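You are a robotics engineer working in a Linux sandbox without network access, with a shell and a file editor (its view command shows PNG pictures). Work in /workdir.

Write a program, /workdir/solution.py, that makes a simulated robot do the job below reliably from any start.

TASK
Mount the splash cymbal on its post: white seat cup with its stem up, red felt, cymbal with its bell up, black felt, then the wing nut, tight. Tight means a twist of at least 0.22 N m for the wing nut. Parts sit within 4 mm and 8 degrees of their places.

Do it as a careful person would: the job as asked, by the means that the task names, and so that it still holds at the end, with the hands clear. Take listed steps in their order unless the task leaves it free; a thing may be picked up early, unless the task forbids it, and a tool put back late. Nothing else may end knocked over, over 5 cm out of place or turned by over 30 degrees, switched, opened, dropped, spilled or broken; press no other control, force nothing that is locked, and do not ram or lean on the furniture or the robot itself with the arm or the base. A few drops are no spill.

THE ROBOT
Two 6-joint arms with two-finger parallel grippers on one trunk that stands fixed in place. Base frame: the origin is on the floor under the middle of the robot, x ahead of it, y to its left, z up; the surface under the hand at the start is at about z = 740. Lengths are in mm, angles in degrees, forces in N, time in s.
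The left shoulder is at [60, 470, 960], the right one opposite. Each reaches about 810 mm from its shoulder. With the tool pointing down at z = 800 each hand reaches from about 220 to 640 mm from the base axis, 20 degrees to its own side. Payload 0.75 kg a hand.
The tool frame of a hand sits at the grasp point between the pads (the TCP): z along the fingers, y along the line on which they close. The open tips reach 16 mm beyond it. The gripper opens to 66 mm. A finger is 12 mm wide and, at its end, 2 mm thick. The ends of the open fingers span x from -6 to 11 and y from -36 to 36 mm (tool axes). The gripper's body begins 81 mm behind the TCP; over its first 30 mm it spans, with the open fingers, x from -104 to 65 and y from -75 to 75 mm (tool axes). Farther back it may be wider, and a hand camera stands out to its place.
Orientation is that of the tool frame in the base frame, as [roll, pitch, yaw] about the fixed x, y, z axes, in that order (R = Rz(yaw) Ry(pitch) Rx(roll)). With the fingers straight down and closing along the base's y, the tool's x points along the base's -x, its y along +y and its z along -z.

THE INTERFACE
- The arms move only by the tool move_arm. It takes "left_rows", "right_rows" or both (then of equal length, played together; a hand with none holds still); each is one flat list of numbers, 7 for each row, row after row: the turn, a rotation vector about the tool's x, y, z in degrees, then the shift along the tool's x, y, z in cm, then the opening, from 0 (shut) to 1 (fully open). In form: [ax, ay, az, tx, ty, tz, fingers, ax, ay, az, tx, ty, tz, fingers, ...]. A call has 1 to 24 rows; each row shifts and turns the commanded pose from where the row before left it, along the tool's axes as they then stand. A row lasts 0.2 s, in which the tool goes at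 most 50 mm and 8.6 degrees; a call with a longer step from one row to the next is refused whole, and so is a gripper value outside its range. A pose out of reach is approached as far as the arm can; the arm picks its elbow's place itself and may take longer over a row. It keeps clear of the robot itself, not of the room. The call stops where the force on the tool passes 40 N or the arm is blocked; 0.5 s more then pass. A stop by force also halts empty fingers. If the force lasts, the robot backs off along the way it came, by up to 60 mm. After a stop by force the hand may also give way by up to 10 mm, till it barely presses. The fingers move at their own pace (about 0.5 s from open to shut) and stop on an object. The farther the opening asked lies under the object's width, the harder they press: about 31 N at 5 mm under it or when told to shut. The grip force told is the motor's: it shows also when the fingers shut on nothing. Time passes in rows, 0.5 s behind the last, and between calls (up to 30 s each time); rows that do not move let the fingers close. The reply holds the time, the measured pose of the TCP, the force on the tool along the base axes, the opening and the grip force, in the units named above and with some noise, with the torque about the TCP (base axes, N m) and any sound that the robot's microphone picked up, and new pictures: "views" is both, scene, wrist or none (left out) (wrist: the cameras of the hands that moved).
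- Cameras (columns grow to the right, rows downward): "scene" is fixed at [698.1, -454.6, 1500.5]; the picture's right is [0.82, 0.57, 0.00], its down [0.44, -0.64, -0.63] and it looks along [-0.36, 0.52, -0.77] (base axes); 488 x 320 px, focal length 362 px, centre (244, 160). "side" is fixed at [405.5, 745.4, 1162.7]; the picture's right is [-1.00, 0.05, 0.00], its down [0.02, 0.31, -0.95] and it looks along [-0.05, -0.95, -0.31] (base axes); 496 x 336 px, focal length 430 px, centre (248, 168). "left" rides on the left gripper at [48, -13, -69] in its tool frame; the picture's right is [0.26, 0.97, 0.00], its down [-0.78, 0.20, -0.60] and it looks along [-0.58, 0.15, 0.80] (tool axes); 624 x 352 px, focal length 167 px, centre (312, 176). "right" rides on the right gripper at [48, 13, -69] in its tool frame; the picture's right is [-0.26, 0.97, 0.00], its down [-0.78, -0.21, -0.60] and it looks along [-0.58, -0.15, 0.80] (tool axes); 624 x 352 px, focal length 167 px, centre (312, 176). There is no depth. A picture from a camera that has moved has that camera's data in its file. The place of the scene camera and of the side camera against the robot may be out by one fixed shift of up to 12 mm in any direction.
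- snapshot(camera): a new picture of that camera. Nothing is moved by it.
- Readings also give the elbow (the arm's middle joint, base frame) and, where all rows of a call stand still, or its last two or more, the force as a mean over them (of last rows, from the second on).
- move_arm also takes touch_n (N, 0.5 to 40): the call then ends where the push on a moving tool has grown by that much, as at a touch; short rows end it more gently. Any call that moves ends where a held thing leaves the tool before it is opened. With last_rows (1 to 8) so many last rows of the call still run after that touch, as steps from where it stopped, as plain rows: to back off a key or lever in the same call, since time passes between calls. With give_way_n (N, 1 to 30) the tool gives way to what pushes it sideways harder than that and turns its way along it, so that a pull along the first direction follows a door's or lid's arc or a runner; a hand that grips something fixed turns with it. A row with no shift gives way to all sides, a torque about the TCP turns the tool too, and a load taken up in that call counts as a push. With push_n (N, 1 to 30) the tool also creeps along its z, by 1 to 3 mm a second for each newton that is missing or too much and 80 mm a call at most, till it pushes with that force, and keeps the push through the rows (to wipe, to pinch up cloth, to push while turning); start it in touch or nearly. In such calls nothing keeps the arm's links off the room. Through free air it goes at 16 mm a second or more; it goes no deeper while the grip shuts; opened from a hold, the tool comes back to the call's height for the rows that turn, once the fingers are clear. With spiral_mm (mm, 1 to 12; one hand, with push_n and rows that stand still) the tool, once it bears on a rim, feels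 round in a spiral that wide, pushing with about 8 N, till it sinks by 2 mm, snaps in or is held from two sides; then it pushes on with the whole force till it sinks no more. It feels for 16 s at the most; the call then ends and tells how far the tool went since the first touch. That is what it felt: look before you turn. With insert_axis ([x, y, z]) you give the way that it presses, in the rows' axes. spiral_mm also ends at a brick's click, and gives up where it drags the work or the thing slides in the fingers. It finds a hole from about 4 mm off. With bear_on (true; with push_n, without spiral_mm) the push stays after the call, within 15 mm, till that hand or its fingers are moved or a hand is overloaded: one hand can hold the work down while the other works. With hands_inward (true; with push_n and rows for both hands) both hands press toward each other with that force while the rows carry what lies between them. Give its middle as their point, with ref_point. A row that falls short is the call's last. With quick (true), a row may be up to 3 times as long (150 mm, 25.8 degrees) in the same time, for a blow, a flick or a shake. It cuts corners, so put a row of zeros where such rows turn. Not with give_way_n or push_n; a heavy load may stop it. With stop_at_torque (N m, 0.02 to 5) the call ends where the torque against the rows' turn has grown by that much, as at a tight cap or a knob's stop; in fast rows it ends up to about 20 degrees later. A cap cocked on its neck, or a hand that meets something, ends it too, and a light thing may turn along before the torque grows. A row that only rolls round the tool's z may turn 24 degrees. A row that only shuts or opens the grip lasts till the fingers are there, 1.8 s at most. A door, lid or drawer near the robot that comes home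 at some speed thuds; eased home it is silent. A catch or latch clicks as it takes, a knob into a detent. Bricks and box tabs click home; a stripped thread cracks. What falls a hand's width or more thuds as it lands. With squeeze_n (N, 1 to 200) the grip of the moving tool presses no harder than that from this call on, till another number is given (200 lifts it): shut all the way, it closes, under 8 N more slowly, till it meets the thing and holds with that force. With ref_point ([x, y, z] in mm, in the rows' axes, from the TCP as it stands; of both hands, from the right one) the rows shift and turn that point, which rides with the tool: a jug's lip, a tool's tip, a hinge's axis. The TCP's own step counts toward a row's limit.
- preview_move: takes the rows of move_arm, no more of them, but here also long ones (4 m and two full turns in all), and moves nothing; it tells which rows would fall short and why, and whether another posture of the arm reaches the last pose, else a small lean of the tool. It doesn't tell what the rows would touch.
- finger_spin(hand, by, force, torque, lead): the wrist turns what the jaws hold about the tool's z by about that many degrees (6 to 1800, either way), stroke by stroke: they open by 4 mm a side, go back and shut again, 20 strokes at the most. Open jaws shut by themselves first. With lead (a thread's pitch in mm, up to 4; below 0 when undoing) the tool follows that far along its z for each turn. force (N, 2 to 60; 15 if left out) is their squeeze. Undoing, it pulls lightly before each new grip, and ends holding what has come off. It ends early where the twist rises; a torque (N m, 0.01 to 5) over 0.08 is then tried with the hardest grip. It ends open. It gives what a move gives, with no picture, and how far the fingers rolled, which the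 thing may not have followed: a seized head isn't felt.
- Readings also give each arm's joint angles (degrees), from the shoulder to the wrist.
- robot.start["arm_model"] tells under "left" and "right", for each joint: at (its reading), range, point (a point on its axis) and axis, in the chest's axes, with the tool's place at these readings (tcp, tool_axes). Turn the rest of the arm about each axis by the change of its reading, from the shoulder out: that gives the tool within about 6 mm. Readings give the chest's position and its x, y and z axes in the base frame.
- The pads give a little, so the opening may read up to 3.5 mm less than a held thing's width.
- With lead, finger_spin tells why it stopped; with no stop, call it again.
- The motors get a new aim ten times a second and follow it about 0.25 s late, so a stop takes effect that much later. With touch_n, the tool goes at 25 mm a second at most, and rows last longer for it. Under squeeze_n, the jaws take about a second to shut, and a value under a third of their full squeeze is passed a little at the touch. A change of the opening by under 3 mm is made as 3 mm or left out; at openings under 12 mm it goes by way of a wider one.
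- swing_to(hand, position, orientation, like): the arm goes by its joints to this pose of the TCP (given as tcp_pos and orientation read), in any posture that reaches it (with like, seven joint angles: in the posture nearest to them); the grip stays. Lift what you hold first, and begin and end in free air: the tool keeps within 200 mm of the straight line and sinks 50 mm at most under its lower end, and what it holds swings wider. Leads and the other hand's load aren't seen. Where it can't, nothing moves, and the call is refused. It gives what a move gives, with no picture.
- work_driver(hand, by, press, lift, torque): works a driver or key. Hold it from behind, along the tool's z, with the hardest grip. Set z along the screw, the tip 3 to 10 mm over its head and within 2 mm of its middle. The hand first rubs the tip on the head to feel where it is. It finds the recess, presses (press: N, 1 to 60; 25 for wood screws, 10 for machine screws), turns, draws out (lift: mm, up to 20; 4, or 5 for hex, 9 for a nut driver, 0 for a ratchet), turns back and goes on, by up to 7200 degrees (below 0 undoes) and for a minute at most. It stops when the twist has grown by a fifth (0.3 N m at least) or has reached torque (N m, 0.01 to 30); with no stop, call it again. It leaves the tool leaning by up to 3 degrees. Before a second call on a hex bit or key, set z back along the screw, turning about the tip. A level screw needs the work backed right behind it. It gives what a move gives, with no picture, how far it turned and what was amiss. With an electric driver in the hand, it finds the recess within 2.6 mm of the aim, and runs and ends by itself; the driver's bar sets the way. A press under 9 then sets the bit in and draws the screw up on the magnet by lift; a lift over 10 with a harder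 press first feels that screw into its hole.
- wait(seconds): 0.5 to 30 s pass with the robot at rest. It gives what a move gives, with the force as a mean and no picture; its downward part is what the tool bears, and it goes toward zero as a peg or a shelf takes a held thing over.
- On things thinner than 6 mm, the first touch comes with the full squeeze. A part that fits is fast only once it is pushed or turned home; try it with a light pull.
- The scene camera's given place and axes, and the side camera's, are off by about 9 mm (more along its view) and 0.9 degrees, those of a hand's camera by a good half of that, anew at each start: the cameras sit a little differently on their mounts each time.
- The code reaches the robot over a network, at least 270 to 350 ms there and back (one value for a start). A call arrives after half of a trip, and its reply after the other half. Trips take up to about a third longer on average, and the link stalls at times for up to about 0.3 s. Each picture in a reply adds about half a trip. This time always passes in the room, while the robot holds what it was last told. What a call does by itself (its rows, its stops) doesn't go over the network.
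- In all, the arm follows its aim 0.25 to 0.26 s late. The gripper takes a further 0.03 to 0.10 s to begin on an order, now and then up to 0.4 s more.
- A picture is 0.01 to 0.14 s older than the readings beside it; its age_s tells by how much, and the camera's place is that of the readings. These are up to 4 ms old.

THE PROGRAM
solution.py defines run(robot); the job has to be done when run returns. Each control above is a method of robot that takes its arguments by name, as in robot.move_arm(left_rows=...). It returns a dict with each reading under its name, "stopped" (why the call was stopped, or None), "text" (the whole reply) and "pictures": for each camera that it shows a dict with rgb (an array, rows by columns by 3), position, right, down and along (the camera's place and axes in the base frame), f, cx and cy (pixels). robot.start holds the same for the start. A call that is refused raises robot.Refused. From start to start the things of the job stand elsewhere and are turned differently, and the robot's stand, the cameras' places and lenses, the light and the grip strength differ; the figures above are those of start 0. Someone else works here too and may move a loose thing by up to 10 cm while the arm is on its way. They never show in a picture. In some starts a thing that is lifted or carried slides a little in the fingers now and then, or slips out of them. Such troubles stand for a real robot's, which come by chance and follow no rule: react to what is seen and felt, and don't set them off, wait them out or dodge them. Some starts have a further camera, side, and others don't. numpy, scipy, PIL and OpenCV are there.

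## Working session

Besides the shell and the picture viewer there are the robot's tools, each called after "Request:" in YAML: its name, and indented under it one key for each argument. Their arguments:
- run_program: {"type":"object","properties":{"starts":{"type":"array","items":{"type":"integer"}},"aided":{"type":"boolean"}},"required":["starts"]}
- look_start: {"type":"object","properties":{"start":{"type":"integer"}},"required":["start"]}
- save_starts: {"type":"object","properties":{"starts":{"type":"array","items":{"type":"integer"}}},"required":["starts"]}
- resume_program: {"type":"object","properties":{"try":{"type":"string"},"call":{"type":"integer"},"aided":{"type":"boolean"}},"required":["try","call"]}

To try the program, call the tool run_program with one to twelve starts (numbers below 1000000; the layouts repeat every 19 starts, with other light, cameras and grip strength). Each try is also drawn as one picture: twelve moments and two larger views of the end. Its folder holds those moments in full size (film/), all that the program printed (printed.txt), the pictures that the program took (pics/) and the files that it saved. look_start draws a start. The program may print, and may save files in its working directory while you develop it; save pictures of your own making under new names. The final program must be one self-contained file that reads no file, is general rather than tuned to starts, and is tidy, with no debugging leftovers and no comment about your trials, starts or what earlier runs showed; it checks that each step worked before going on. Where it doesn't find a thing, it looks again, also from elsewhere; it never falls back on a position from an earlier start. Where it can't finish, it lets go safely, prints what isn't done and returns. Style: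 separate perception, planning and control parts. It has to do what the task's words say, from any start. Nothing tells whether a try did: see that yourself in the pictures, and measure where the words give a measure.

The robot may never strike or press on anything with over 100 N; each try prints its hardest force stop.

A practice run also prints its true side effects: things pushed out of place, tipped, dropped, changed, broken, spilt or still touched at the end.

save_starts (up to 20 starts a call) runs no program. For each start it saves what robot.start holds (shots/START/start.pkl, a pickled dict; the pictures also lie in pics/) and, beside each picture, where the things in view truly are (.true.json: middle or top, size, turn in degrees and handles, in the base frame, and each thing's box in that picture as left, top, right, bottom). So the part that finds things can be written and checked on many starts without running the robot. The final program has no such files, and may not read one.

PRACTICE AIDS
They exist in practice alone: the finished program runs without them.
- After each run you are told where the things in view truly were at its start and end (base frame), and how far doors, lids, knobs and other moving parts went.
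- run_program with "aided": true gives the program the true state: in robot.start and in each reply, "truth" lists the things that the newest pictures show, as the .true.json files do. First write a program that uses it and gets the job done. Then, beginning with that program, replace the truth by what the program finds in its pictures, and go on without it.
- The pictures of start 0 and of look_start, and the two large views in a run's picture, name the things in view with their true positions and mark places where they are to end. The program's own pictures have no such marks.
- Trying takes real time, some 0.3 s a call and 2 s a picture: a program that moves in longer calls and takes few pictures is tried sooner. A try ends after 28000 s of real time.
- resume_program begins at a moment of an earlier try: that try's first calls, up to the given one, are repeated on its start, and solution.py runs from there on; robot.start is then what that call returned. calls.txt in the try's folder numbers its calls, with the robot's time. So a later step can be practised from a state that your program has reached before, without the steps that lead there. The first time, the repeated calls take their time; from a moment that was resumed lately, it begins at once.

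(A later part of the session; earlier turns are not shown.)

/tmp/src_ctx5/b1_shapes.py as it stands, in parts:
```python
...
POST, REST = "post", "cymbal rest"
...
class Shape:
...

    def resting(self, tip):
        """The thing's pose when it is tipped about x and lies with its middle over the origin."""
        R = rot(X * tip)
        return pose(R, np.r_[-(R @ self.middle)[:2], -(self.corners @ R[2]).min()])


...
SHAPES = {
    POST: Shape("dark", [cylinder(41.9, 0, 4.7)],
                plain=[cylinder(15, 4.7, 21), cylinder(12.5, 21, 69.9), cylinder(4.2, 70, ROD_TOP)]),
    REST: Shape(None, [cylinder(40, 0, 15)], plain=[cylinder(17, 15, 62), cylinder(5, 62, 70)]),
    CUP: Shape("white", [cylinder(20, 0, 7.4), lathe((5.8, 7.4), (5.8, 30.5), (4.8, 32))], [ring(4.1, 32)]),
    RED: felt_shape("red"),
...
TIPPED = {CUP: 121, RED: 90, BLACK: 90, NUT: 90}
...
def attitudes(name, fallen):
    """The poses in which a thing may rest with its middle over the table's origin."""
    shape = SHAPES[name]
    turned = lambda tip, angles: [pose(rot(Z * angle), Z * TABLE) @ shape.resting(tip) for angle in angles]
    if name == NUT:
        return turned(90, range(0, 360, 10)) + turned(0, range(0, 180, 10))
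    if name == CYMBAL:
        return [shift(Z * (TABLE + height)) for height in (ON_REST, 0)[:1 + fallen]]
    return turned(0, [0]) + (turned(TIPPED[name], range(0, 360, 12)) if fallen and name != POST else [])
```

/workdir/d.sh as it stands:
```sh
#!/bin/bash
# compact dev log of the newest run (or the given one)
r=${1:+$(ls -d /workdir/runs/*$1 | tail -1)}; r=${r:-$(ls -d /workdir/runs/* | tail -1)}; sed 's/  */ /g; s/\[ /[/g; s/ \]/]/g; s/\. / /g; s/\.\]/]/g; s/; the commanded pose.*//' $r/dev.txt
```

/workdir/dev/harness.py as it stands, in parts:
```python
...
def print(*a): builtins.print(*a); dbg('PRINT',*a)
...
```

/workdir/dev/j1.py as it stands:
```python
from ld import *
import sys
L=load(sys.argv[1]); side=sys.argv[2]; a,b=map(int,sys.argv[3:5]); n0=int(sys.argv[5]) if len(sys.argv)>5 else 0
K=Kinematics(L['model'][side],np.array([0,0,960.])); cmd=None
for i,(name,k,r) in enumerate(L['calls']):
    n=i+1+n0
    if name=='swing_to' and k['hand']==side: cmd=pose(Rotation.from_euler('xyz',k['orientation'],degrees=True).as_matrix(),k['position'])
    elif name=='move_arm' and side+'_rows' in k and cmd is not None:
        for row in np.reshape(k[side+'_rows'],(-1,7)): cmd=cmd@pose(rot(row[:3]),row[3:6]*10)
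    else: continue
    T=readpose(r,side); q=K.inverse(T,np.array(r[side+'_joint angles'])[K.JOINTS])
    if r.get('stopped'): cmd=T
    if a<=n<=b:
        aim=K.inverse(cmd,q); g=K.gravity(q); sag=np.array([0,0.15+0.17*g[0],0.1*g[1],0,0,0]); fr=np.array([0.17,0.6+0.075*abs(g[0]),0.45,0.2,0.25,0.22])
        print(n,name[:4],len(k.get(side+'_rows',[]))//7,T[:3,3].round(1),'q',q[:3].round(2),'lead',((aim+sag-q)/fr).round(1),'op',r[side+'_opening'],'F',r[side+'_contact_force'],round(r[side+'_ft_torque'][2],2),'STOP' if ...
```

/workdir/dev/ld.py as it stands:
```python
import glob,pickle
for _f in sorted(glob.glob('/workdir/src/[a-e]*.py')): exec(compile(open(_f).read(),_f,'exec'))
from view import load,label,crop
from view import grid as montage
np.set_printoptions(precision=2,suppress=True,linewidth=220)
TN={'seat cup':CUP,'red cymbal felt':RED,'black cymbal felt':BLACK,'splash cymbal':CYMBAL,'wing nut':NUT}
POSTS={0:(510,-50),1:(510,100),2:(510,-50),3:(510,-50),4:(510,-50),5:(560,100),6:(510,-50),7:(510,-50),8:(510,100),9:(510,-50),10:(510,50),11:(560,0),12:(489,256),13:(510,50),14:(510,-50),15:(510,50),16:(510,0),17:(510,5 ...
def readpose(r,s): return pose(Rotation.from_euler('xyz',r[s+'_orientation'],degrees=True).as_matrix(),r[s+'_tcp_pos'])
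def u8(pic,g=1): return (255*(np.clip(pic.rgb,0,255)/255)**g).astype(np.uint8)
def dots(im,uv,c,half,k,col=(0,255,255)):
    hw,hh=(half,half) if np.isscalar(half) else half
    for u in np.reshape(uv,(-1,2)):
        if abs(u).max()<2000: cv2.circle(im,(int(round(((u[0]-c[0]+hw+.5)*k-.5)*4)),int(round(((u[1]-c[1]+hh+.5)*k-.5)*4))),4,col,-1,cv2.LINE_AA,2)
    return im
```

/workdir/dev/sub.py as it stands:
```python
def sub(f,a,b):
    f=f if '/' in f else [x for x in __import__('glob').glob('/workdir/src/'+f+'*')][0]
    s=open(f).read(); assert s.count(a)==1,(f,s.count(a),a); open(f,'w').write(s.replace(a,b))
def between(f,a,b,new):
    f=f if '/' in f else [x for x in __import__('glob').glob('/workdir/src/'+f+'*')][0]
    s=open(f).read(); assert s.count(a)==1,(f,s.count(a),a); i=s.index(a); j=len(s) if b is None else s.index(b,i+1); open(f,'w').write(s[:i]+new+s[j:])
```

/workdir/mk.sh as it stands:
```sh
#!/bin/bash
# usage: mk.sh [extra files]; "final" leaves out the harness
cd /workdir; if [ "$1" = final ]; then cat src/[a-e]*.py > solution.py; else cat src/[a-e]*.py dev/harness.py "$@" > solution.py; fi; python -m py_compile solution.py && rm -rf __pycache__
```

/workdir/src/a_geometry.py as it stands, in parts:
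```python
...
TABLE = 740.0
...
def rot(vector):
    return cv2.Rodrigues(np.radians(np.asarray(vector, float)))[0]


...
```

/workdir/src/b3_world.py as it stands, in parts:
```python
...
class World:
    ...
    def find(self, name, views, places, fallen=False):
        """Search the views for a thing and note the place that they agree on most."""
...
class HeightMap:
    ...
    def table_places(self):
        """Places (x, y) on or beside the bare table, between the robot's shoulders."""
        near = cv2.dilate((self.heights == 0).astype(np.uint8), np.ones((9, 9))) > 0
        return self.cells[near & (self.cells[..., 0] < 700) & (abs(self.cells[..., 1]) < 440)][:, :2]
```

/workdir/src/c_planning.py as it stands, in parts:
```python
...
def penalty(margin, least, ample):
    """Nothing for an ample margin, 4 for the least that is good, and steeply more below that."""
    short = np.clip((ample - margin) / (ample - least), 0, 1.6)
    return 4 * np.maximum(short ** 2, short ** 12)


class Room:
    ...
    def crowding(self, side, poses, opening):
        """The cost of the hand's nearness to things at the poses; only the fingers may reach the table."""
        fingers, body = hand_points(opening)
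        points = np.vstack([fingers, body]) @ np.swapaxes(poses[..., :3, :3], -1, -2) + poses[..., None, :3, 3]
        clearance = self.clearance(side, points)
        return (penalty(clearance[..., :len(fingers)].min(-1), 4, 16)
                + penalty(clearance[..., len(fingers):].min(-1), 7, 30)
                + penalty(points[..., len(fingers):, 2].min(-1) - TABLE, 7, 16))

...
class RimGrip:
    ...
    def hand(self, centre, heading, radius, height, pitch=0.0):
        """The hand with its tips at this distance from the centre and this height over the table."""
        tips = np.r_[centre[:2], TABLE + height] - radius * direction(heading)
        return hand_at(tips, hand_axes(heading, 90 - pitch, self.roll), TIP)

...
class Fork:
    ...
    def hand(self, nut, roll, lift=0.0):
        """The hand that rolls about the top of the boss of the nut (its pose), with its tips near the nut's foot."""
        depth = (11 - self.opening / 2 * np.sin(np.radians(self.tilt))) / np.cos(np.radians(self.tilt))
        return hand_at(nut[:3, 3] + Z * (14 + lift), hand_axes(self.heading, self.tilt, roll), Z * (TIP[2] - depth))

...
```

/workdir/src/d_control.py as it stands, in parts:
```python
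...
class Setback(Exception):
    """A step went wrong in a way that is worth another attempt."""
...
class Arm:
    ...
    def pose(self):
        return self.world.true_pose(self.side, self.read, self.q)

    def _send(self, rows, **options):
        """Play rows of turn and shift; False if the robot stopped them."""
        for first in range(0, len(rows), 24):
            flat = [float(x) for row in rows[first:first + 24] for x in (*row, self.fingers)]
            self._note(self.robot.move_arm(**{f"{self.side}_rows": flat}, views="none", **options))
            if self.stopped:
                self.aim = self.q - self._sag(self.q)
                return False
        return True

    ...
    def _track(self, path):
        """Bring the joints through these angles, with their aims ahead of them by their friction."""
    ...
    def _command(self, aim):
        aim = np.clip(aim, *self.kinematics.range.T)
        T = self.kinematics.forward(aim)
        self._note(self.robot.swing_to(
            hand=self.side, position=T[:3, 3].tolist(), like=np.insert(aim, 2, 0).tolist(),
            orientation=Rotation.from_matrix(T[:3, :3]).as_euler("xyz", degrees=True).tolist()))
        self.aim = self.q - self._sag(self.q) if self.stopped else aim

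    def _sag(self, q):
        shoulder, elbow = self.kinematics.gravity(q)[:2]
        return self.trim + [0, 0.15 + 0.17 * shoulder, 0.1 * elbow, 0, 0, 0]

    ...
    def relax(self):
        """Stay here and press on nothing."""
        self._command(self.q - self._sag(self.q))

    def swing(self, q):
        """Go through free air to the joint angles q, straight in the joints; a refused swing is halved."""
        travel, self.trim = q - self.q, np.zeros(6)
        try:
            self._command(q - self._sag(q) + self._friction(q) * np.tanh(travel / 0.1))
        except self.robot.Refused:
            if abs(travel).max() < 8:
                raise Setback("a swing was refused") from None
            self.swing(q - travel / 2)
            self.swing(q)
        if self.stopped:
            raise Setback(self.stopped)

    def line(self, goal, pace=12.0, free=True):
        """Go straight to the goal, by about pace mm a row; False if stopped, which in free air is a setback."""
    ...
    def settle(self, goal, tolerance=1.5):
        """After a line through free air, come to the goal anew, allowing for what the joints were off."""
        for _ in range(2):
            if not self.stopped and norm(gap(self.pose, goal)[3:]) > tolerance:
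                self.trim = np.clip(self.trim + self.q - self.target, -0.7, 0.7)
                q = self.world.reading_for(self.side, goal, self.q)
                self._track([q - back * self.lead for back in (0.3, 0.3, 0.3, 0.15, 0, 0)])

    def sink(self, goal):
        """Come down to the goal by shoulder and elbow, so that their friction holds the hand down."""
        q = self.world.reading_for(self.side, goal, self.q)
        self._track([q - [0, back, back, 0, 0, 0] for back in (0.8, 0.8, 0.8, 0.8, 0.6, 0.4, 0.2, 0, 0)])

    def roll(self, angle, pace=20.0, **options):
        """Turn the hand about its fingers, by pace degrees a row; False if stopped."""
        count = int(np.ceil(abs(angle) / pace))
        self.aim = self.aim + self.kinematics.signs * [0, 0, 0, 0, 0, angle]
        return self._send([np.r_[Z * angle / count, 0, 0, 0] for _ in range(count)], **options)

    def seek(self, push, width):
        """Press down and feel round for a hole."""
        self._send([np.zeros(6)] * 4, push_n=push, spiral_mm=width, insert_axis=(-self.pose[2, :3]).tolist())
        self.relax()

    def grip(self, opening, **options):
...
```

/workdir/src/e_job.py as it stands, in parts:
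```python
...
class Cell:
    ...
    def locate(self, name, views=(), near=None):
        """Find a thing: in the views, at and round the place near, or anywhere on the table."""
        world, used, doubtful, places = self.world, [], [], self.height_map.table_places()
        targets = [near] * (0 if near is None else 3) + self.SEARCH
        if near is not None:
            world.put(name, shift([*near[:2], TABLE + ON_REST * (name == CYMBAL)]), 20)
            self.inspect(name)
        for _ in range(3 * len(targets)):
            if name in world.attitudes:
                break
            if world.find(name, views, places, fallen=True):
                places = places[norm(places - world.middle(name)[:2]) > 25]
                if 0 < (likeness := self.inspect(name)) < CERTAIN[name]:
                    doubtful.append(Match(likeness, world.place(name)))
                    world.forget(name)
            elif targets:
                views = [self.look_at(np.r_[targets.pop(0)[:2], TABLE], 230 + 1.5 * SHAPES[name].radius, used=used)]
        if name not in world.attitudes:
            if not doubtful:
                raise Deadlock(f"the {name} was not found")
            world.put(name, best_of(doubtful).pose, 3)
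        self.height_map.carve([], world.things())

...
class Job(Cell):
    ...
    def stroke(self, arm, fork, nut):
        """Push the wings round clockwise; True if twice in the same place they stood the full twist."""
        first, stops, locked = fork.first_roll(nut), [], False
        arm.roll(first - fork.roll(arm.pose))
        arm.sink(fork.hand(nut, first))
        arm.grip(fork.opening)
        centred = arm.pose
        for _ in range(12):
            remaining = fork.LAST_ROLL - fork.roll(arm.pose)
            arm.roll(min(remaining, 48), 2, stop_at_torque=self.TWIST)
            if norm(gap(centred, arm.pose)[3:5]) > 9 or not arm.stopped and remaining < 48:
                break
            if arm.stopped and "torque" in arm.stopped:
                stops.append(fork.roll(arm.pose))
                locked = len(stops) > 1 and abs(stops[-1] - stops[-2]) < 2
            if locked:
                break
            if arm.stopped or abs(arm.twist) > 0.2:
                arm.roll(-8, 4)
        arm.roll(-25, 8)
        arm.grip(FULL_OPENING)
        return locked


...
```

View /workdir/v/a.png

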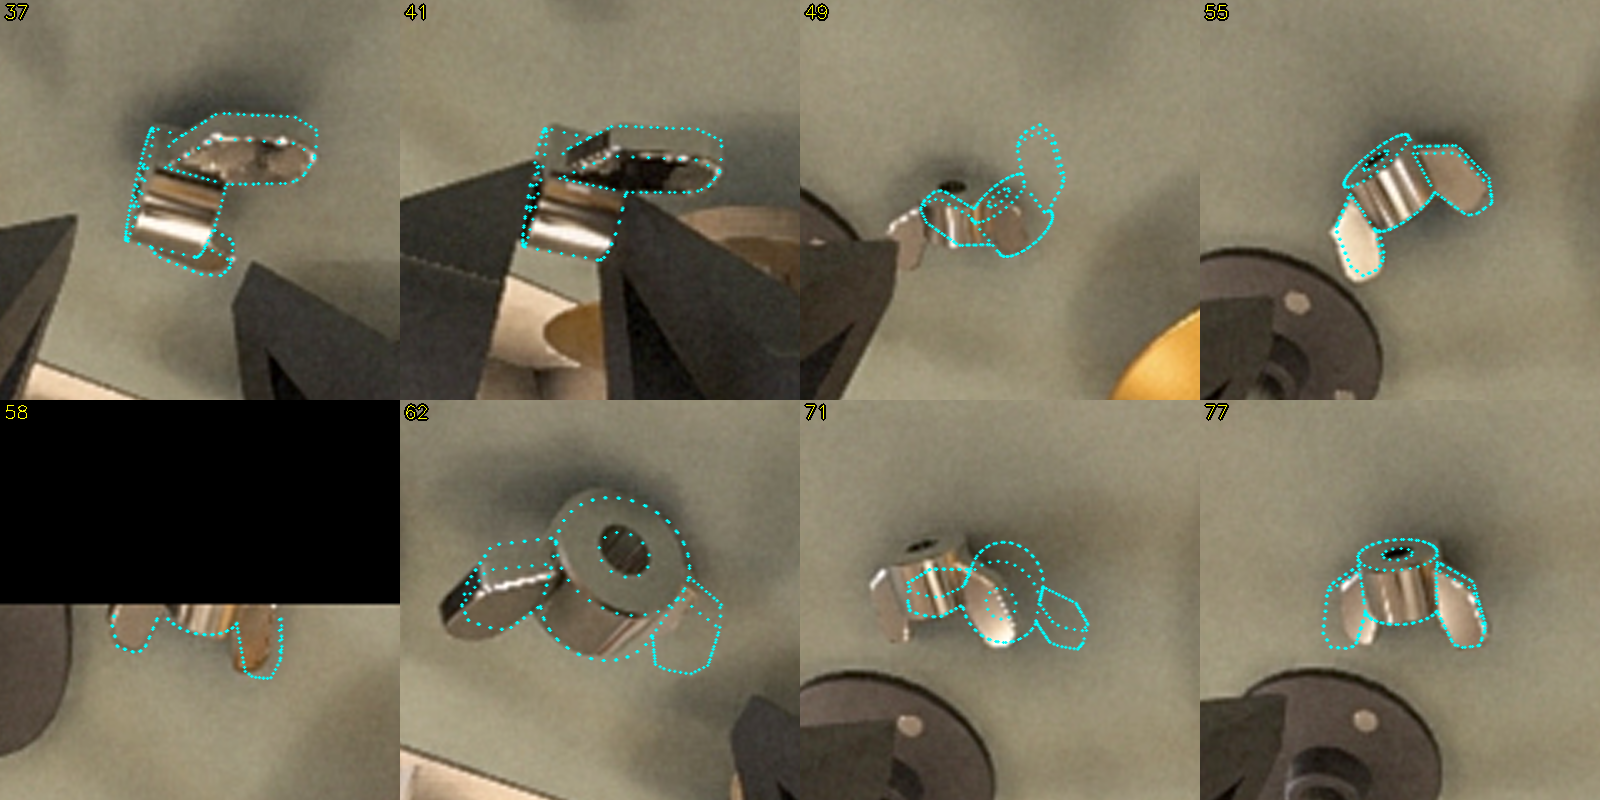

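```bash
cd /workdir; ./d.sh 042_start11 | grep -E "REFUSED|PRINT|END" | cut -c1-150 | tail -22 | awk 'NR%3==0'; ./d.sh 042_start9 | grep -E "onpost wing" | cut -c1-120; cd dev; python j1.py 042_start9 right 294 345 | cut -c1-170
```

```text
#190 REFUSED swing_to it found no way there; nothing moved
#191 REFUSED swing_to it found no way there; nothing moved
#195 REFUSED swing_to it found no way there; nothing moved
#199 REFUSED swing_to it found no way there; nothing moved
#203 REFUSED swing_to it found no way there; nothing moved
#207 REFUSED swing_to it found no way there; nothing moved
#208 PRINT Stopped: the wing nut could not be handled Not done: seat cup not mounted, red felt not mounted, cymbal not mounted, black felt not mounted
#245 onpost wing nut 0.49 [-0 0.3 5] y19 t1 true [510 -50 864] y-161 t0 z111
#250 onpost wing nut 0.64 [0.9 1.2 5.4] y19 t2 true [510 -50 864] y-161 t0 z111
#259 onpost wing nut 0.52 [-0.3 0.5 7.9] y103 t1 true [510 -50 864] y102 t0 z111
#272 onpost wing nut 0.50 [-0.3 0.4 7.5] y102 t0 true [510 -50 863] y-79 t0 z110
#283 onpost wing nut 0.57 [-0.1 -0.4 5.5] y104 t1 true [510 -50 863] y103 t0 z110
#294 onpost wing nut 0.56 [-1.2 -2 3.9] y96 t4 true [510 -50 862] y-85 t0 z109
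#308 onpost wing nut 0.52 [-1.6 -1 3] y107 t1 true [510 -50 861] y107 t0 z109
#319 onpost wing nut 0.56 [-0.9 -0.8 3.5] y104 t1 true [510 -50 861] y-77 t0 z108
#330 onpost wing nut 0.52 [-0.8 0.1 2.6] y106 t1 true [510 -50 860] y106 t0 z107
#341 onpost wing nut 0.48 [-1.3 0.8 2.6] y103 t0 true [510 -50 859] y-78 t0 z107
#352 onpost wing nut 0.57 [-1.7 -0.8 1] y106 t1 true [510 -50 859] y106 t0 z106
#363 onpost wing nut 0.55 [-0.7 0 0.9] y105 t1 true [510 -50 858] y-76 t0 z105
#374 onpost wing nut 0.48 [-1.1 -0 0] y104 t0 true [510 -50 858] y102 t0 z105
#385 onpost wing nut 0.50 [-0.9 0.1 -0.6] y104 t0 true [510 -50 857] y-76 t0 z104
#396 onpost wing nut 0.49 [-0.2 0.2 -0.3] y113 t1 true [510 -50 857] y112 t0 z104
#411 onpost wing nut 0.52 [-0 -0.4 -0.7] y9 t1 true [510 -50 856] y8 t0 z104
295 move 9 [506.3 -53.1 860. ] q [43.23 51.81 46.47] lead [ 0.7  1.7  1.2 -0.3 -0.4 -2.2] op 65.5 F [0.8, 1.2, 0.3] 0.02 
296 move 9 [510.8 -51.7 864. ] q [43.18 51.75 46.  ] lead [-1.4  2.   1.9  0.   0.1 -1.1] op 65.5 F [0.2, 1.2, 1.8] -0.02 
297 move 1 [510.7 -52.1 862.9] q [43.16 51.84 46.02] lead [-1.3  1.9  1.9 -0.  -0.1 -0.9] op 26.8 F [-0.6, -0.2, 0.8] 0.0 
298 move 24 [509.6 -54.1 860.2] q [43.11 51.9  46.33] lead [-1.   1.9  1.2  0.4 -0.9  1.2] op 26.3 F [-4.7, -3.6, 0.6] -0.02 
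299 move 24 [510.8 -54.5 861.3] q [42.93 51.85 46.24] lead [0.  1.3 0.8 0.  0.  0. ] op 26.0 F [-2.8, -2.3, 0.1] -0.02 STOP
300 move 2 [511.3 -54.3 861.4] q [43.02 51.76 46.44] lead [-0.5  1.4  0.4  1.7  1.3 -2.4] op 25.7 F [0.1, 0.7, 0.6] -0.01 
301 move 24 [511.4 -54.  866.7] q [42.98 51.32 46.3 ] lead [0.  1.3 0.8 0.  0.  0. ] op 25.7 F [0.6, -0.1, 0.6] -0.03 STOP
302 move 2 [511.4 -53.8 866.5] q [43.01 51.33 46.32] lead [-0.2  1.3  0.8  0.2  0.3 -1.2] op 25.7 F [0.2, 1.5, 1.6] -0.05 
303 move 24 [509.8 -53.3 865.2] q [43.14 51.43 46.33] lead [-0.9  1.2  0.8  0.1 -0.6  2.6] op 26.5 F [-1.7, -1.4, 0.9] 0.02 
304 move 24 [509.8 -52.9 865.2] q [43.16 51.47 46.27] lead [-1.   1.2  1.  -0.  -0.6  2.6] op 26.0 F [-1.7, -1.5, -0.9] 0.06 
305 move 4 [509.4 -52.6 865.6] q [43.19 51.54 46.03] lead [-1.2  1.1  1.5 -0.4 -1.7  0.8] op 25.7 F [-5.6, -4.8, -1.3] -0.03 
306 move 4 [509.7 -50.9 865. ] q [43.25 51.6  46.08] lead [-1.6  1.1  1.4 -0.8  0.4 -2.9] op 26.0 F [-0.6, 1.1, -0.2] -0.04 
307 move 1 [509.2 -52.  862.5] q [43.24 51.56 46.61] lead [-1.5  1.1  0.2 -0.2  1.5 -0.6] op 65.8 F [-1.3, -0.6, 0.0] -0.01 
309 move 10 [509.8 -52.1 864.4] q [43.22 51.53 46.32] lead [-1.3  1.2  0.8 -0.   0.7 -3. ] op 65.8 F [1.7, 1.6, -0.5] 0.0 
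310 move 9 [508.2 -53.5 858. ] q [43.2  51.96 46.62] lead [-1.7  1.9  0.7  1.5  1.5 -2. ] op 65.8 F [-0.9, -0.6, 0.9] -0.02 
311 move 1 [505.9 -52.7 857. ] q [43.35 51.89 46.91] lead [-2.6  1.9  0.1  0.6  1.4 -1.9] op 28.6 F [-2.3, -2.0, 1.9] 0.0 
312 move 24 [507.4 -51.5 858.8] q [43.28 52.3  45.79] lead [-2.3  1.6  2.5 -0.2 -0.9  2.2] op 26.5 F [-3.3, -2.7, 5.0] 0.05 
313 move 24 [511.3 -54.2 859.9] q [42.86 52.2  45.83] lead [0.2 1.7 2.4 0.  0.3 3.9] op 27.8 F [-0.5, -0.6, 8.6] 0.12 
314 move 24 [511.8 -55.6 860.5] q [42.77 52.03 46.03] lead [0.7 1.8 2.1 0.8 0.1 2.6] op 25.7 F [1.6, -0.4, 9.0] 0.09 
315 move 24 [510.4 -55.8 860.1] q [42.84 51.94 46.24] lead [ 0.3  1.9  1.6  0.6 -0.6  1.4] op 25.5 F [0.9, 0.1, 5.6] 0.04 
316 move 9 [509.9 -55.8 859.6] q [42.87 52.02 46.16] lead [ 0.2  1.8  1.8  0.5 -1.2  2.3] op 25.2 F [-4.3, -5.4, 5.1] 0.04 
317 move 4 [508.7 -52.2 859.7] q [43.09 52.07 46.1 ] lead [-1.2  1.8  1.9 -1.   0.5 -2.3] op 24.7 F [2.0, 3.0, 8.6] -0.03 
318 move 1 [509.5 -52.8 860.6] q [43.02 52.01 46.06] lead [-0.7  1.8  2.  -0.7  0.3 -2.1] op 66.0 F [-1.6, -1.8, 0.2] 0.01 
320 move 10 [508.7 -54.6 855.9] q [43.03 52.3  46.31] lead [-0.7  1.6  1.4  0.4  0.3 -3.7] op 66.0 F [2.2, 1.4, 1.2] 0.01 
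321 move 10 [507.5 -51.1 858.2] q [43.35 52.06 46.41] lead [-1.1  1.7  1.2  0.6  1.3 -0.1] op 66.0 F [1.9, 1.8, 1.7] 0.01 
322 move 1 [505.5 -49.9 857.3] q [43.52 52.06 46.56] lead [-2.1  1.7  0.8  0.   1.3 -0.2] op 28.6 F [1.3, 1.6, 3.6] 0.02 
323 move 24 [507.6 -50.6 859. ] q [43.36 52.29 45.8 ] lead [-1.2  1.6  2.5  0.4 -0.6  2.4] op 27.3 F [-1.1, -0.6, 4.0] 0.06 
324 move 24 [510.9 -53.6 860.9] q [42.94 52.08 45.88] lead [ 1.3  1.7  2.4  0.4 -0.3  2.9] op 26.3 F [0.4, -0.4, 6.0] 0.06 
325 move 24 [510.1 -52.8 859.9] q [43.09 52.06 46.11] lead [0.4 1.7 1.9 1.2 0.6 2. ] op 26.5 F [4.4, 3.2, 10.6] 0.06 
326 move 24 [510.3 -54.  860.2] q [43.03 51.85 46.46] lead [0.8 1.9 1.2 1.7 1.  1.4] op 26.3 F [-2.8, -4.4, 2.9] 0.06 
327 move 8 [510.1 -53.8 859.9] q [43.02 51.88 46.45] lead [0.8 1.9 1.2 1.2 1.  2.9] op 26.5 F [3.0, 0.4, 5.8] 0.05 
328 move 4 [507.8 -50.7 859.7] q [43.26 51.97 46.32] lead [-0.6  1.8  1.5 -0.9  1.1 -2.9] op 26.0 F [2.5, 3.1, 7.2] -0.03 
329 move 1 [509.6 -51.9 860.3] q [43.12 52.02 46.13] lead [ 0.2  1.8  1.9  0.1  0.8 -2.5] op 66.0 F [3.4, 2.6, 1.7] 0.02 
331 move 10 [507.7 -52.8 854.1] q [43.18 52.54 46.21] lead [-0.1  1.4  1.6 -0.   0.2 -1.8] op 66.0 F [0.1, -0.2, 0.8] 0.0 
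332 move 9 [507.8 -53.8 855.3] q [43.19 52.34 46.36] lead [-1.7  1.5  1.9 -0.1  0.5 -0.7] op 66.0 F [-2.1, -1.2, 0.7] -0.01 
333 move 1 [507.7 -55.5 853. ] q [43.07 52.58 46.26] lead [-1.   1.3  2.1 -0.2 -0.9 -0.4] op 30.9 F [-3.9, -3.6, 0.4] 0.0 
334 move 24 [507.2 -55.7 850.9] q [43.07 52.68 46.46] lead [-1.   1.2  1.6 -0.4 -0.3  3.2] op 29.9 F [3.0, 1.7, 1.6] 0.01 
335 move 24 [505.  -54.3 850.1] q [43.28 52.45 47.06] lead [-2.3  1.4  0.3 -0.8  1.4  4.1] op 30.4 F [-2.7, -0.5, 2.2] 0.06 
336 move 24 [504.6 -51.6 852.7] q [43.43 52.65 46.21] lead [-3.2  1.2  2.3 -1.7 -0.7  2.1] op 31.5 F [-2.1, -1.1, 0.3] 0.07 
337 move 24 [508.  -51.4 853.7] q [43.26 52.71 45.98] lead [-2.1  1.2  2.8 -1.3  1.3  3. ] op 30.2 F [4.3, 5.1, 1.2] 0.06 
338 move 9 [508.6 -52.6 853.1] q [43.21 52.74 46.03] lead [-1.9  1.1  2.7 -0.1  1.1  2.6] op 30.4 F [0.3, 1.1, -0.9] 0.07 
339 move 4 [507.9 -52.8 852.2] q [43.18 52.71 46.24] lead [-1.7  1.2  2.2 -1.1  1.3 -0.7] op 30.2 F [5.3, 7.1, 1.9] -0.03 
340 move 1 [507.4 -52.9 852. ] q [43.18 52.81 46.06] lead [-1.7  1.1  2.6 -1.5  0.2 -0. ] op 66.0 F [-3.7, -2.1, -0.7] 0.03 
342 move 10 [506.8 -56.5 848.4] q [43.08 52.79 46.7 ] lead [-1.1  1.1  1.1  0.1  0.1 -1.9] op 66.0 F [-4.0, -3.4, 0.1] -0.04 
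343 move 9 [508.1 -54.6 855.9] q [43.05 52.46 45.98] lead [-1.1  1.5  2.3  0.4 -0.5 -0. ] op 66.0 F [0.8, 1.7, 1.2] 0.0 
344 move 1 [506.3 -53.8 855.9] q [43.09 52.46 45.95] lead [-1.3  1.5  2.4 -1.7 -1.6  1.7] op 28.9 F [-1.1, 0.0, 8.5] -0.04 
345 move 24 [507.4 -53.3 858.7] q [43.16 52.3  45.77] lead [-1.7  1.6  2.7  0.1 -1.4  4.8] op 28.6 F [-2.5, -3.0, 5.4] 0.09 
```

```bash
cd /workdir; sed -n 120,324p src/b2_pictures.py
```

```text
def best_of(matches):
    return max(filter(None, matches), key=lambda match: match.score, default=None)


def best_match(picture, shape, poses, shifts, others=()):
    """The best match among all poses and shifts; None if too little is in view."""
    matches = []
    for T in poses:
        outline = picture.outline(shape, T, others)
        if len(outline.points) >= 24 and outline.share > 0.3:
            scores = picture.likeness(shape.cue, outline, shifts) * np.sqrt(outline.share)
            matches.append(Match(scores.max(), shift(shifts[np.argmax(scores)]) @ T))
    return best_of(matches)


def robust_step(residual, jacobian, scale, sigma, information, error):
    """One Gauss-Newton step against outliers; error is the estimate's distance from its prior."""
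    weight = 1 / (1 + (residual / scale) ** 2) / sigma ** 2
    hessian = information + jacobian.T @ (jacobian * weight[:, None])
    return -np.linalg.solve(hessian, jacobian.T @ (weight * residual) + information @ error), hessian


def fit_pose(picture, outline, start, prior, spread, axes=np.eye(3), reaches=(3, 2, 1.5, 1.5)):
    """Refine a rigid thing's pose so that its edges lie on the picture's.

    outline(T) gives edge points and tangents; spread is the prior's, in turns about and shifts along
    the given axes. Returns the pose and the share of the outline that has an edge on it.
    """
    frame = np.kron(np.eye(2), axes)
    information = frame @ np.diag(np.power(spread, -2.0)) @ frame.T
    T, share = start, 0.0
    for reach in reaches:
        points, tangents = outline(T)[:2]
        if len(points) < 8:
            return T, 0.0
        pixels, normals = picture.normals(points, tangents)
        found, good = picture.trace(pixels, normals, reach)
        local = apply(inv(T), points)
        miss = lambda P: ((picture.project(apply(P, local)) - found) * normals).sum(1) * good
        for _ in range(3):
            residual = miss(T)
            jacobian = np.transpose([miss(nudge(T, 0.01 * step)) - residual for step in np.eye(6)]) / 0.01
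            T = nudge(T, robust_step(residual, jacobian, reach / 4, 0.5, information, gap(prior, T))[0])
        share = np.mean(good & (abs(miss(T)) < 0.6))
    return T, share


def refine(picture, shape, T, spread, others, axes=np.eye(3)):
    T = fit_pose(picture, lambda P: picture.outline(shape, P, others), T, T, spread, axes)[0]
    return best_match(picture, shape, [T], np.zeros((1, 3)), others)


def likely_spots(picture, name, places, others, count):
    """Those of the places (x, y) at which a blob of the thing's size and colour stands out most."""
    shape = SHAPES[name]
    middles = np.c_[places, np.full(len(places), TABLE + shape.middle[2] * 0.7 + ON_REST * (name == CYMBAL))]
    inner = np.vstack([ring(shape.radius * k, 0, 8) for k in (0.45, 0.75)])
    pixels = picture.project(middles[:, None] + np.vstack([inner, ring(shape.radius * 1.15 + 9, 0, 12)]))
    values = sample(picture.cues[shape.cue], pixels)
    around = np.sort(values[:, len(inner):], axis=1)[:, 8:9]
    scores = np.tanh((values[:, :len(inner)] - around) / 0.4).mean(1) * (picture.shows(pixels).mean(1) > 0.7)
    scores *= 1 - norm(sample(picture.grain, pixels[:, len(inner):])).mean(1)
    likely = (scores > 0.08) & (picture.pixel_size(middles) < 2.2 + shape.radius / 60)
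    for other, T in others:
        likely &= norm(places - apply(T, other.middle)[:2]) > (other.radius + 14) * (T[2, 3] < TABLE + 20)
    likely[likely] = picture.unhidden(middles[likely], others)
    spots = []
    while len(spots) < count and likely.any():
        spots.append(places[np.argmax(scores * likely)])
        likely &= norm(places - spots[-1]) > shape.radius + 10
    return spots


def rest_match(picture, name, poses, reach, others):
    """The likeness and pose of a thing that rests within reach of one of the poses; None if out of view."""
    step = picture.pixel_size(poses[0][:3, 3])
    shape = NUT_FROM_NEAR if name == NUT and upright(poses[0]) and step < 0.8 else SHAPES[name]
    match = best_match(picture, shape, poses, grid(reach, max(step, reach / 9), (X, Y)), others)
    spin = 8 if name == NUT or not upright(poses[0]) else 0.01
    return match and refine(picture, shape, match.pose, [0.01, 0.01, spin, 5, 5, 0.01], others)


def search(picture, name, places, others, fallen):
    """The likeness and pose of what looks most like the thing at the places (x, y); None if nothing does."""
    matches = [rest_match(picture, name, [shift([*spot, 0]) @ T for T in attitudes(name, fallen)], 12, others)
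               for spot in likely_spots(picture, name, places, others, 3)]
    return best_of(match for match in matches if match and picture.outline(SHAPES[name], match.pose, others).share > 0.85)


def bare_table(picture, things):
    """The mask of the smooth, evenly tinted area that surrounds the things (shape, pose)."""
    seeds = np.vstack([ring(shape.radius + k, TABLE, 12) + np.r_[T[:2, 3], 0] for shape, T in things for k in (15, 40)])
    u, v = picture.project(seeds[picture.unhidden(seeds, things)]).round().astype(int).T
    if len(u) < 10:
        return np.zeros_like(picture.free)
    logs = np.log(cv2.GaussianBlur(picture.rgb, (0, 0), 1.3) + 10)
    hue = logs[..., ::2] - logs[..., 1:2]
    slope = np.hypot(*(cv2.Sobel(logs[..., 1], -1, *order, scale=1 / 8) for order in ((1, 0), (0, 1))))
    plain = (norm(hue - np.median(hue[v, u], axis=0)) < 0.09) & (slope < 0.03) & (picture.free > 0)
    labels = cv2.connectedComponents(cv2.erode(plain.astype(np.uint8), np.ones((3, 3))), connectivity=4)[1]
    votes = np.bincount(labels[v, u], minlength=labels.max() + 1)
    votes[0] = 0
    return cv2.dilate((votes >= 5)[labels].astype(np.uint8), np.ones((5, 5))) & picture.free


# ======================================================================================
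# Perception: the fingers
# ======================================================================================

# Corners of one finger in the tool frame, with y measured from its pad.
FINGER_EDGES = [((8.0, 0.1, 16.1), (-1.65, 0.0, 16.0), np.linspace(0.2, 0.8, 6)),
                ((-1.65, 0.0, 16.0), (-18.1, 4.55, -30.0), np.linspace(0.08, 1, 20)),
                ((13.0, 12.35, -8.0), (8.0, 1.95, 16.1), np.linspace(0, 0.92, 20))]
FINGER_HULLS = [[(8, 0, 16), (8, 2, 16), (-1.7, 0, 16), (-1.7, 2, 16), (-28, 7, -58), (20, 7, -45),
                 (16, 19, -23), (-25, 40, -50)],
                [(21, 6, -30), (21, 41, -42), (19, 30, -30), (27, 6, -50), (27, 42, -50), (-28, 7, -60), (-28, 42, -60),
                 (24, 6, -70), (24, 42, -70)]]


def both_fingers(points, opening):
    points = np.add(points, Y * opening / 2)
    return points, points * [1, -1, 1]


def finger_outline(opening):
    points = np.vstack([np.add(a, np.outer(t, np.subtract(b, a))) for a, b, t in FINGER_EDGES])
    tangents = np.vstack([np.tile(unit(np.subtract(b, a)), (len(t), 1)) for a, b, t in FINGER_EDGES])
    return np.vstack(both_fingers(points, opening)), np.vstack([tangents, tangents * [-1, 1, -1]])


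def find_fingers(picture, tool, opening):
    """The pose of the fingers that the picture shows near the pose read, and how well it fits."""
    points, tangents = finger_outline(opening)
    outline = lambda T: (apply(T, points), tangents @ T[:3, :3].T)
    normals = picture.normals(*outline(tool))[1]
    shifts = grid(15, 1.5, (X, Y, Z))
    pixels = picture.project(outline(tool)[0] + shifts[:, None])
    best = shifts[np.argmax(picture.contrast("dark", pixels, normals).mean(1))]
    return fit_pose(picture, outline, shift(best) @ tool, tool, [0.4] * 3 + [5] * 3, reaches=(4, 3, 2, 1.5))


def finger_shape(opening):
    return Shape(None, [finger for hull in FINGER_HULLS for finger in both_fingers(hull, opening)])


class View(Picture):
    """A picture from a hand's camera, with that arm's readings and its fingers masked."""

    def __init__(self, data, side, read, q, opening, mount):
        super().__init__(data)
        self.side, self.read, self.q, self.opening, self.mount = side, read, q, opening, mount
        self.fingers = finger_shape(opening + 1)
        for finger in self.fingers.pieces:
            self.cover(apply(self.tool, finger))

    @property
    def tool(self):
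        return self.pose @ inv(self.mount)

    def close_up(self):
        """The picture without masks, and the fingers as a thing that hides only what is behind them."""
        bare = copy(self)
        bare.free = np.ones_like(self.free)
        return bare, [(self.fingers, self.tool)]


# ======================================================================================
# Perception: parts in the hand and on the post
# ======================================================================================

def shape_in_hand(name, opening):
    if name in FELTS:
        return felt_shape(SHAPES[name].cue, np.clip(opening + 1, 28, FELT_WIDTH))
    return NUT_FROM_NEAR if name == NUT else SHAPES[name]


def fit_in_hand(view, shape, expected, others):
    """The pose of a part that may have slid or tipped between the pads, and how well it fits."""
    bare, fingers = view.close_up()
    axes, others = view.tool[:3, :3], fingers + others
    match = best_match(bare, shape, [expected], grid(8, 0.7, axes.T[::2]), others)
    fits = [fit_pose(bare, lambda T: bare.outline(shape, T, others), start, expected, [2, 8, 2, 3, 0.7, 3], axes, (5, 3, 2, 1.5))
            for start in (expected, match.pose if match else expected)]
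    return max(fits, key=lambda fit: fit[1])


def fit_cymbal(view, expected, others):
    """The pose of the cymbal near the expected one, and how well it fits."""
    bare, fingers = view.close_up()
    shape, others = SHAPES[CYMBAL], fingers + others
    match = best_match(bare, shape, [expected], grid(14, 2, (X, Y, Z)), others)
    return fit_pose(bare, lambda T: bare.outline(shape, T, others), match.pose if match else expected, expected,
                    [8, 8, 0.1, 10, 10, 10], reaches=(8, 5, 3, 2, 1.5))


def find_on_post(name, view, seat, others):
    """The likeness and pose of a small part somewhere on the rod, at or over its seat."""
    bare, fingers = view.close_up()
    shape, others = NUT_FROM_NEAR if name == NUT else SHAPES[name], fingers + others
    rises = np.arange(-2, TABLE + ROD_TOP - seat[2, 3], 0.7)
    shifts = (np.outer(rises, Z)[:, None] + grid(1.4, 0.7, (X, Y))).reshape(-1, 3)
    poses = [seat @ turn(Z * angle) for angle in (range(0, 180, 5) if name == NUT else [0])]
    match = best_match(bare, shape, poses, shifts, others)
    return match and refine(bare, shape, match.pose, [2, 2, 4, 0.7, 0.7, 4], others)
```

```bash
cd /workdir; python - <<'E'
import sys; sys.path.insert(0,'dev')
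from sub import *
B='src/b1_shapes.py'
sub(B,'''    def resting(self, tip):
        """The thing's pose when it is tipped about x and lies with its middle over the origin."""
        R = rot(X * tip)
''','''    def resting(self, tip, roll=0):
        """The thing's pose when it is rolled about its hole and tipped about x, with its middle over the origin."""
        R = rot(X * tip) @ rot(Z * roll)
''')
sub(B,'''    turned = lambda tip, angles: [pose(rot(Z * angle), Z * TABLE) @ shape.resting(tip) for angle in angles]
    if name == NUT:
        return turned(90, range(0, 360, 10)) + turned(0, range(0, 180, 10))
''','''    turned = lambda angles, *lie: [pose(rot(Z * angle), Z * TABLE) @ shape.resting(*lie) for angle in angles]
    if name == NUT:
        lies = [(90, 0)] + [(90, -20), (90, 20), (124, 0)] * fallen  # on its boss, on one wing too, or on both
        return turned(range(0, 180, 10), 0) + [T for lie in lies for T in turned(range(0, 360, 10), *lie)]
''')
sub(B,"return turned(0, [0]) + (turned(TIPPED[name], range(0, 360, 12)) if fallen and name != POST else [])","return turned([0], 0) + (turned(range(0, 360, 12), TIPPED[name]) if fallen and name != POST else [])")
sub('b3',"return self.cells[near & (self.cells[..., 0] < 700) & (abs(self.cells[..., 1]) < 440)][:, :2]",
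 "x, y, _ = np.moveaxis(self.cells, -1, 0)\n        return self.cells[near & (x > self.ROBOT_FRONT - 10) & (x < 700) & (abs(y) < 440)][:, :2]")
sub('b3','"""Places (x, y) on or beside the bare table, between the robot\'s shoulders."""','"""Places (x, y) on or beside the bare table in front of the robot."""')
sub('c','''                + penalty(points[..., len(fingers):, 2].min(-1) - TABLE, 7, 16))''','''                + penalty(points[..., :len(fingers), 2].min(-1) - TABLE, -2.5, 0)
                + penalty(points[..., len(fingers):, 2].min(-1) - TABLE, 7, 16))''')
sub('d','''            if self.stopped:
                self.aim = self.q - self._sag(self.q)
                return False
''','''            if stopped := self.stopped:
                self.relax()
                self.stopped = stopped
                return False
''')
sub('d','''        self._command(self.q - self._sag(self.q))

''','''        aim = self.aim = self.q - self._sag(self.q)
        with suppress(self.robot.Refused):
            self._command(aim)

''')
sub('d','''            if abs(travel).max() < 8:
                raise Setback("a swing was refused") from None
            self.swing(q - travel / 2)
            self.swing(q)
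''','''            if abs(travel).max() < 8:
                self._track([q])
            else:
                self.swing(q - travel / 2)
                self.swing(q)
''')
between('d','    def sink(self, goal):','    def roll(','')
sub('d','''insert_axis=(-self.pose[2, :3]).tolist())
        self.relax()
''','''insert_axis=(-self.pose[2, :3]).tolist())
        self.relax()
''')
sub('e','''        arm.sink(fork.hand(nut, first))
''','''        arm.line(fork.hand(nut, first), 2)
        arm.settle(fork.hand(nut, first), 2.5)
        arm.relax()
''')
sub('e','world.find(name, views, places, fallen=True)','world.find(name, views, places, fallen=near is not None)')
E
sed -n '/def relax/,/def line/p' src/d_control.py; cat dev/sub.py; cd dev; python - <<'E'
from ld import *
s=SHAPES[NUT]
for tip in (120,122,124,126,128):
    R=rot(X*tip); z=s.corners@R[2]; print(tip, z[:96].min(), z[96:].min())
for r in (18,19,20,21):
    R=rot(X*90)@rot(Z*r); z=s.corners@R[2]; print(r, z[:96].min(), z[96:].min())
E
```

```text
    def relax(self):
        """Stay here and press on nothing."""
        aim = self.aim = self.q - self._sag(self.q)
        with suppress(self.robot.Refused):
            self._command(aim)

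    def swing(self, q):
        """Go through free air to the joint angles q, straight in the joints; a refused swing is halved."""
        travel, self.trim = q - self.q, np.zeros(6)
        try:
            self._command(q - self._sag(q) + self._friction(q) * np.tanh(travel / 0.1))
        except self.robot.Refused:
            if abs(travel).max() < 8:
                self._track([q])
            else:
                self.swing(q - travel / 2)
                self.swing(q)
        if self.stopped:
            raise Setback(self.stopped)

    def line(self, goal, pace=12.0, free=True):
def sub(f,a,b):
    f=f if '/' in f else [x for x in __import__('glob').glob('/workdir/src/'+f+'*')][0]
    s=open(f).read(); assert s.count(a)==1,(f,s.count(a),a); open(f,'w').write(s.replace(a,b))
def between(f,a,b,new):
    f=f if '/' in f else [x for x in __import__('glob').glob('/workdir/src/'+f+'*')][0]
    s=open(f).read(); assert s.count(a)==1,(f,s.count(a),a); i=s.index(a); j=len(s) if b is None else s.index(b,i+1); open(f,'w').write(s[:i]+new+s[j:])
120 -16.093266739736602 -14.665063509461092
122 -16.32337470890734 -15.368101846221185
124 -16.53359516041839 -16.05241651815627
126 -16.72367197303157 -16.717173793249195
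128 -16.893373567429798 -17.361563767158263
18 -10.485610114923025 -9.639540658549146
19 -10.480415383429605 -10.014648068741472
20 -10.490006326609508 -10.386704920117984
21 -10.496401912243353 -10.75559788055756
```

```bash
cd /workdir; python - <<'E'
import sys; sys.path.insert(0,'dev')
from sub import *
sub('src/b1_shapes.py','(124, 0)','(126, 0)')
sub('d','''            if stopped := self.stopped:
                self.relax()
''','''            if stopped := self.stopped:
                self.aim = self.q - self._sag(self.q)
                self.relax()
''')
sub('d','''        aim = self.aim = self.q - self._sag(self.q)
        with suppress(self.robot.Refused):
            self._command(aim)
''','''        with suppress(self.robot.Refused):
            self._command(self.q - self._sag(self.q))
''')
sub('d','''        self._send([np.zeros(6)] * 4, push_n=push, spiral_mm=width, insert_axis=(-self.pose[2, :3]).tolist())
        self.relax()
''','''        if self._send([np.zeros(6)] * 4, push_n=push, spiral_mm=width, insert_axis=(-self.pose[2, :3]).tolist()):
            self.relax()
''')
sub('d','"""Play rows of turn and shift; False if the robot stopped them."""','"""Play rows of turn and shift; False if the robot stopped them, after which the aim is set anew."""')
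E
./mk.sh
```

```text
(no output)
```

Request:
run_program:
  starts: [11,12,13,16]
  aided: true

```text
start 11: the program ran to its end; ended at 1272 s after 543 calls; force stops 1, the hardest at 42 N; side effects: none; picture: runs/043_start11/film.png
truly, at the start (base frame, mm): seat cup middle [425.0, -221.0, 756.0], turned 179.0 degrees; red cymbal felt middle [416.0, -61.0, 746.0], turned -175.0 degrees; splash cymbal middle [538.0, 202.0, 794.0], turned -84.0 degrees; black cymbal felt middle [429.0, -151.0, 746.0], turned -163.0 degrees; wing nut middle [494.0, 73.0, 750.0], turned -152.0 degrees; cymbal rest middle [538.0, 202.0, 775.0], turned -84.0 degrees
truly, at the end (base frame, mm): seat cup middle [561.0, 0.0, 826.0], turned -112.0 degrees; red cymbal felt middle [560.0, 1.0, 824.0], turned 49.0 degrees; splash cymbal middle [560.0, 1.0, 822.0], turned -130.0 degrees; black cymbal felt middle [561.0, -1.0, 837.0], turned 98.0 degrees; wing nut middle [560.0, 0.0, 856.0], turned -178.0 degrees; brass base plate middle [500.0, -415.0, 761.0], turned -90.0 degrees; plate rest middle [500.0, -415.0, 747.0], turned -90.0 degrees; white spacer middle [480.0, -555.0, 747.0], turned -90.0 degrees
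wing nut: stopped in row 5 (left hand): the held thing left the tool; the commanded pose is now the measured one; trying again

start 12: the program ran to its end; ended at 976 s after 437 calls; force stops 0; side effects: none; picture: runs/043_start12/film.png
truly, at the start (base frame, mm): seat cup middle [477.0, 92.0, 756.0], turned -12.0 degrees; red cymbal felt middle [575.0, 138.0, 746.0], turned -35.0 degrees; splash cymbal middle [352.0, 319.0, 794.0], turned -8.0 degrees; black cymbal felt middle [384.0, 3.0, 746.0], turned -98.0 degrees; wing nut middle [554.0, 239.0, 750.0], turned 116.0 degrees; amplifier leaflet middle [443.0, 542.0, 873.0], turned 135.0 degrees; cymbal rest middle [352.0, 319.0, 775.0], turned -8.0 degrees
truly, at the end (base frame, mm): seat cup middle [466.0, 254.0, 826.0], turned -15.0 degrees; red cymbal felt middle [466.0, 254.0, 824.0], turned 17.0 degrees; splash cymbal middle [466.0, 254.0, 822.0], turned -37.0 degrees; black cymbal felt middle [467.0, 254.0, 838.0], turned 106.0 degrees; wing nut middle [467.0, 255.0, 856.0], turned 169.0 degrees; amplifier leaflet middle [443.0, 542.0, 873.0], turned 135.0 degrees; cymbal rest middle [352.0, 319.0, 775.0], turned -8.0 degrees

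start 13: the program ran to its end; ended at 434 s after 232 calls; force stops 0; side effects: none; picture: runs/043_start13/film.png
truly, at the start (base frame, mm): seat cup middle [377.0, -6.0, 756.0], turned 104.0 degrees; red cymbal felt middle [506.0, -121.0, 746.0], turned 159.0 degrees; splash cymbal middle [427.0, 150.0, 794.0], turned -115.0 degrees; black cymbal felt middle [412.0, -193.0, 746.0], turned 36.0 degrees; wing nut middle [426.0, -77.0, 750.0], turned 175.0 degrees; cymbal rest middle [427.0, 150.0, 775.0], turned -115.0 degrees; brass base plate middle [450.0, -365.0, 761.0], turned -90.0 degrees; amplifier leaflet middle [696.0, 270.0, 873.0], turned 90.0 degrees
truly, at the end (base frame, mm): seat cup middle [377.0, -6.0, 756.0], turned 104.0 degrees; red cymbal felt middle [506.0, -121.0, 746.0], turned 159.0 degrees; splash cymbal middle [427.0, 150.0, 794.0], turned -115.0 degrees; black cymbal felt middle [412.0, -193.0, 746.0], turned 36.0 degrees; wing nut middle [381.0, 282.0, 749.0], turned 55.0 degrees; white spacer middle [430.0, -505.0, 747.0], turned -90.0 degrees; brass base plate middle [450.0, -365.0, 761.0], turned -90.0 degrees; pickup cover middle [555.0, -365.0, 748.0], turned -93.0 degrees
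truly, parts that move: teal tape mailer tuck flap turns from 90 (shut) to 0 (open) degrees: -0 at the start, -0 to -0 on the way, -0 at the end; teal tape mailer lid turns from 90 (shut) to 0 (open) degrees: -0 at the start, -0 to -0 on the way, -0 at the end; teal tape mailer right lid wing turns from 90 (shut) to 0 (open) degrees: 0 at the start, 0 to 0 on the way, 0 at the end; teal tape mailer back wall turns from 90 (shut) to 0 (open) degrees: -0 at the start, -0 to -0 on the way, -0 at the end; teal tape mailer right back ear turns from 90 (shut) to 0 (open) degrees: 0 at the start, 0 to 0 on the way, 0 at the end; teal tape mailer left lid wing turns from 90 (shut) to 0 (open) degrees: 0 at the start, 0 to 0 on the way, 0 at the end
wing nut: stopped in row 6 (left hand): the held thing left the tool; the commanded pose is now the measured one; trying again
wing nut: it is no longer where it was; trying again
wing nut: it is no longer where it was; trying again
wing nut: it is no longer where it was; trying again
wing nut: it is no longer where it was; trying again
wing nut: it is no longer where it was; trying again
wing nut: it is no longer where it was; trying again
wing nut: it is no longer where it was; trying again
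wing nut: it is no longer where it was; trying again
wing nut: it is no longer where it was; trying again
Stopped: the wing nut could not be handled. Not done: seat cup not mounted, red felt not mounted, cymbal not mounted, black felt not mounted, wing nut not mounted, wing nut not tight.

start 16: the program ran to its end; ended at 1062 s after 451 calls; force stops 0; side effects: none; picture: runs/043_start16/film.png
truly, at the start (base frame, mm): seat cup middle [363.0, 117.0, 756.0], turned 12.0 degrees; red cymbal felt middle [320.0, -216.0, 746.0], turned -152.0 degrees; splash cymbal middle [486.0, 177.0, 794.0], turned -91.0 degrees; black cymbal felt middle [371.0, -32.0, 746.0], turned 61.0 degrees; wing nut middle [497.0, -147.0, 750.0], turned 86.0 degrees; cymbal rest middle [486.0, 177.0, 775.0], turned -91.0 degrees; brass base plate middle [450.0, -415.0, 761.0], turned -90.0 degrees; pickup cover middle [555.0, -415.0, 748.0], turned -93.0 degrees; pickup leaflet middle [724.0, -330.0, 873.0], turned -90.0 degrees
truly, at the end (base frame, mm): seat cup middle [510.0, 0.0, 826.0], turned -39.0 degrees; red cymbal felt middle [510.0, 1.0, 824.0], turned 98.0 degrees; splash cymbal middle [509.0, 0.0, 822.0], turned -92.0 degrees; black cymbal felt middle [510.0, 0.0, 837.0], turned 49.0 degrees; wing nut middle [510.0, 0.0, 856.0], turned -95.0 degrees; brass base plate middle [450.0, -415.0, 761.0], turned -90.0 degrees; white spacer middle [430.0, -555.0, 747.0], turned -90.0 degrees; pickup cover middle [555.0, -415.0, 748.0], turned -93.0 degrees
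truly, parts that move: teal tape mailer tuck flap turns from 90 (shut) to 0 (open) degrees: -0 at the start, -0 to -0 on the way, -0 at the end
```

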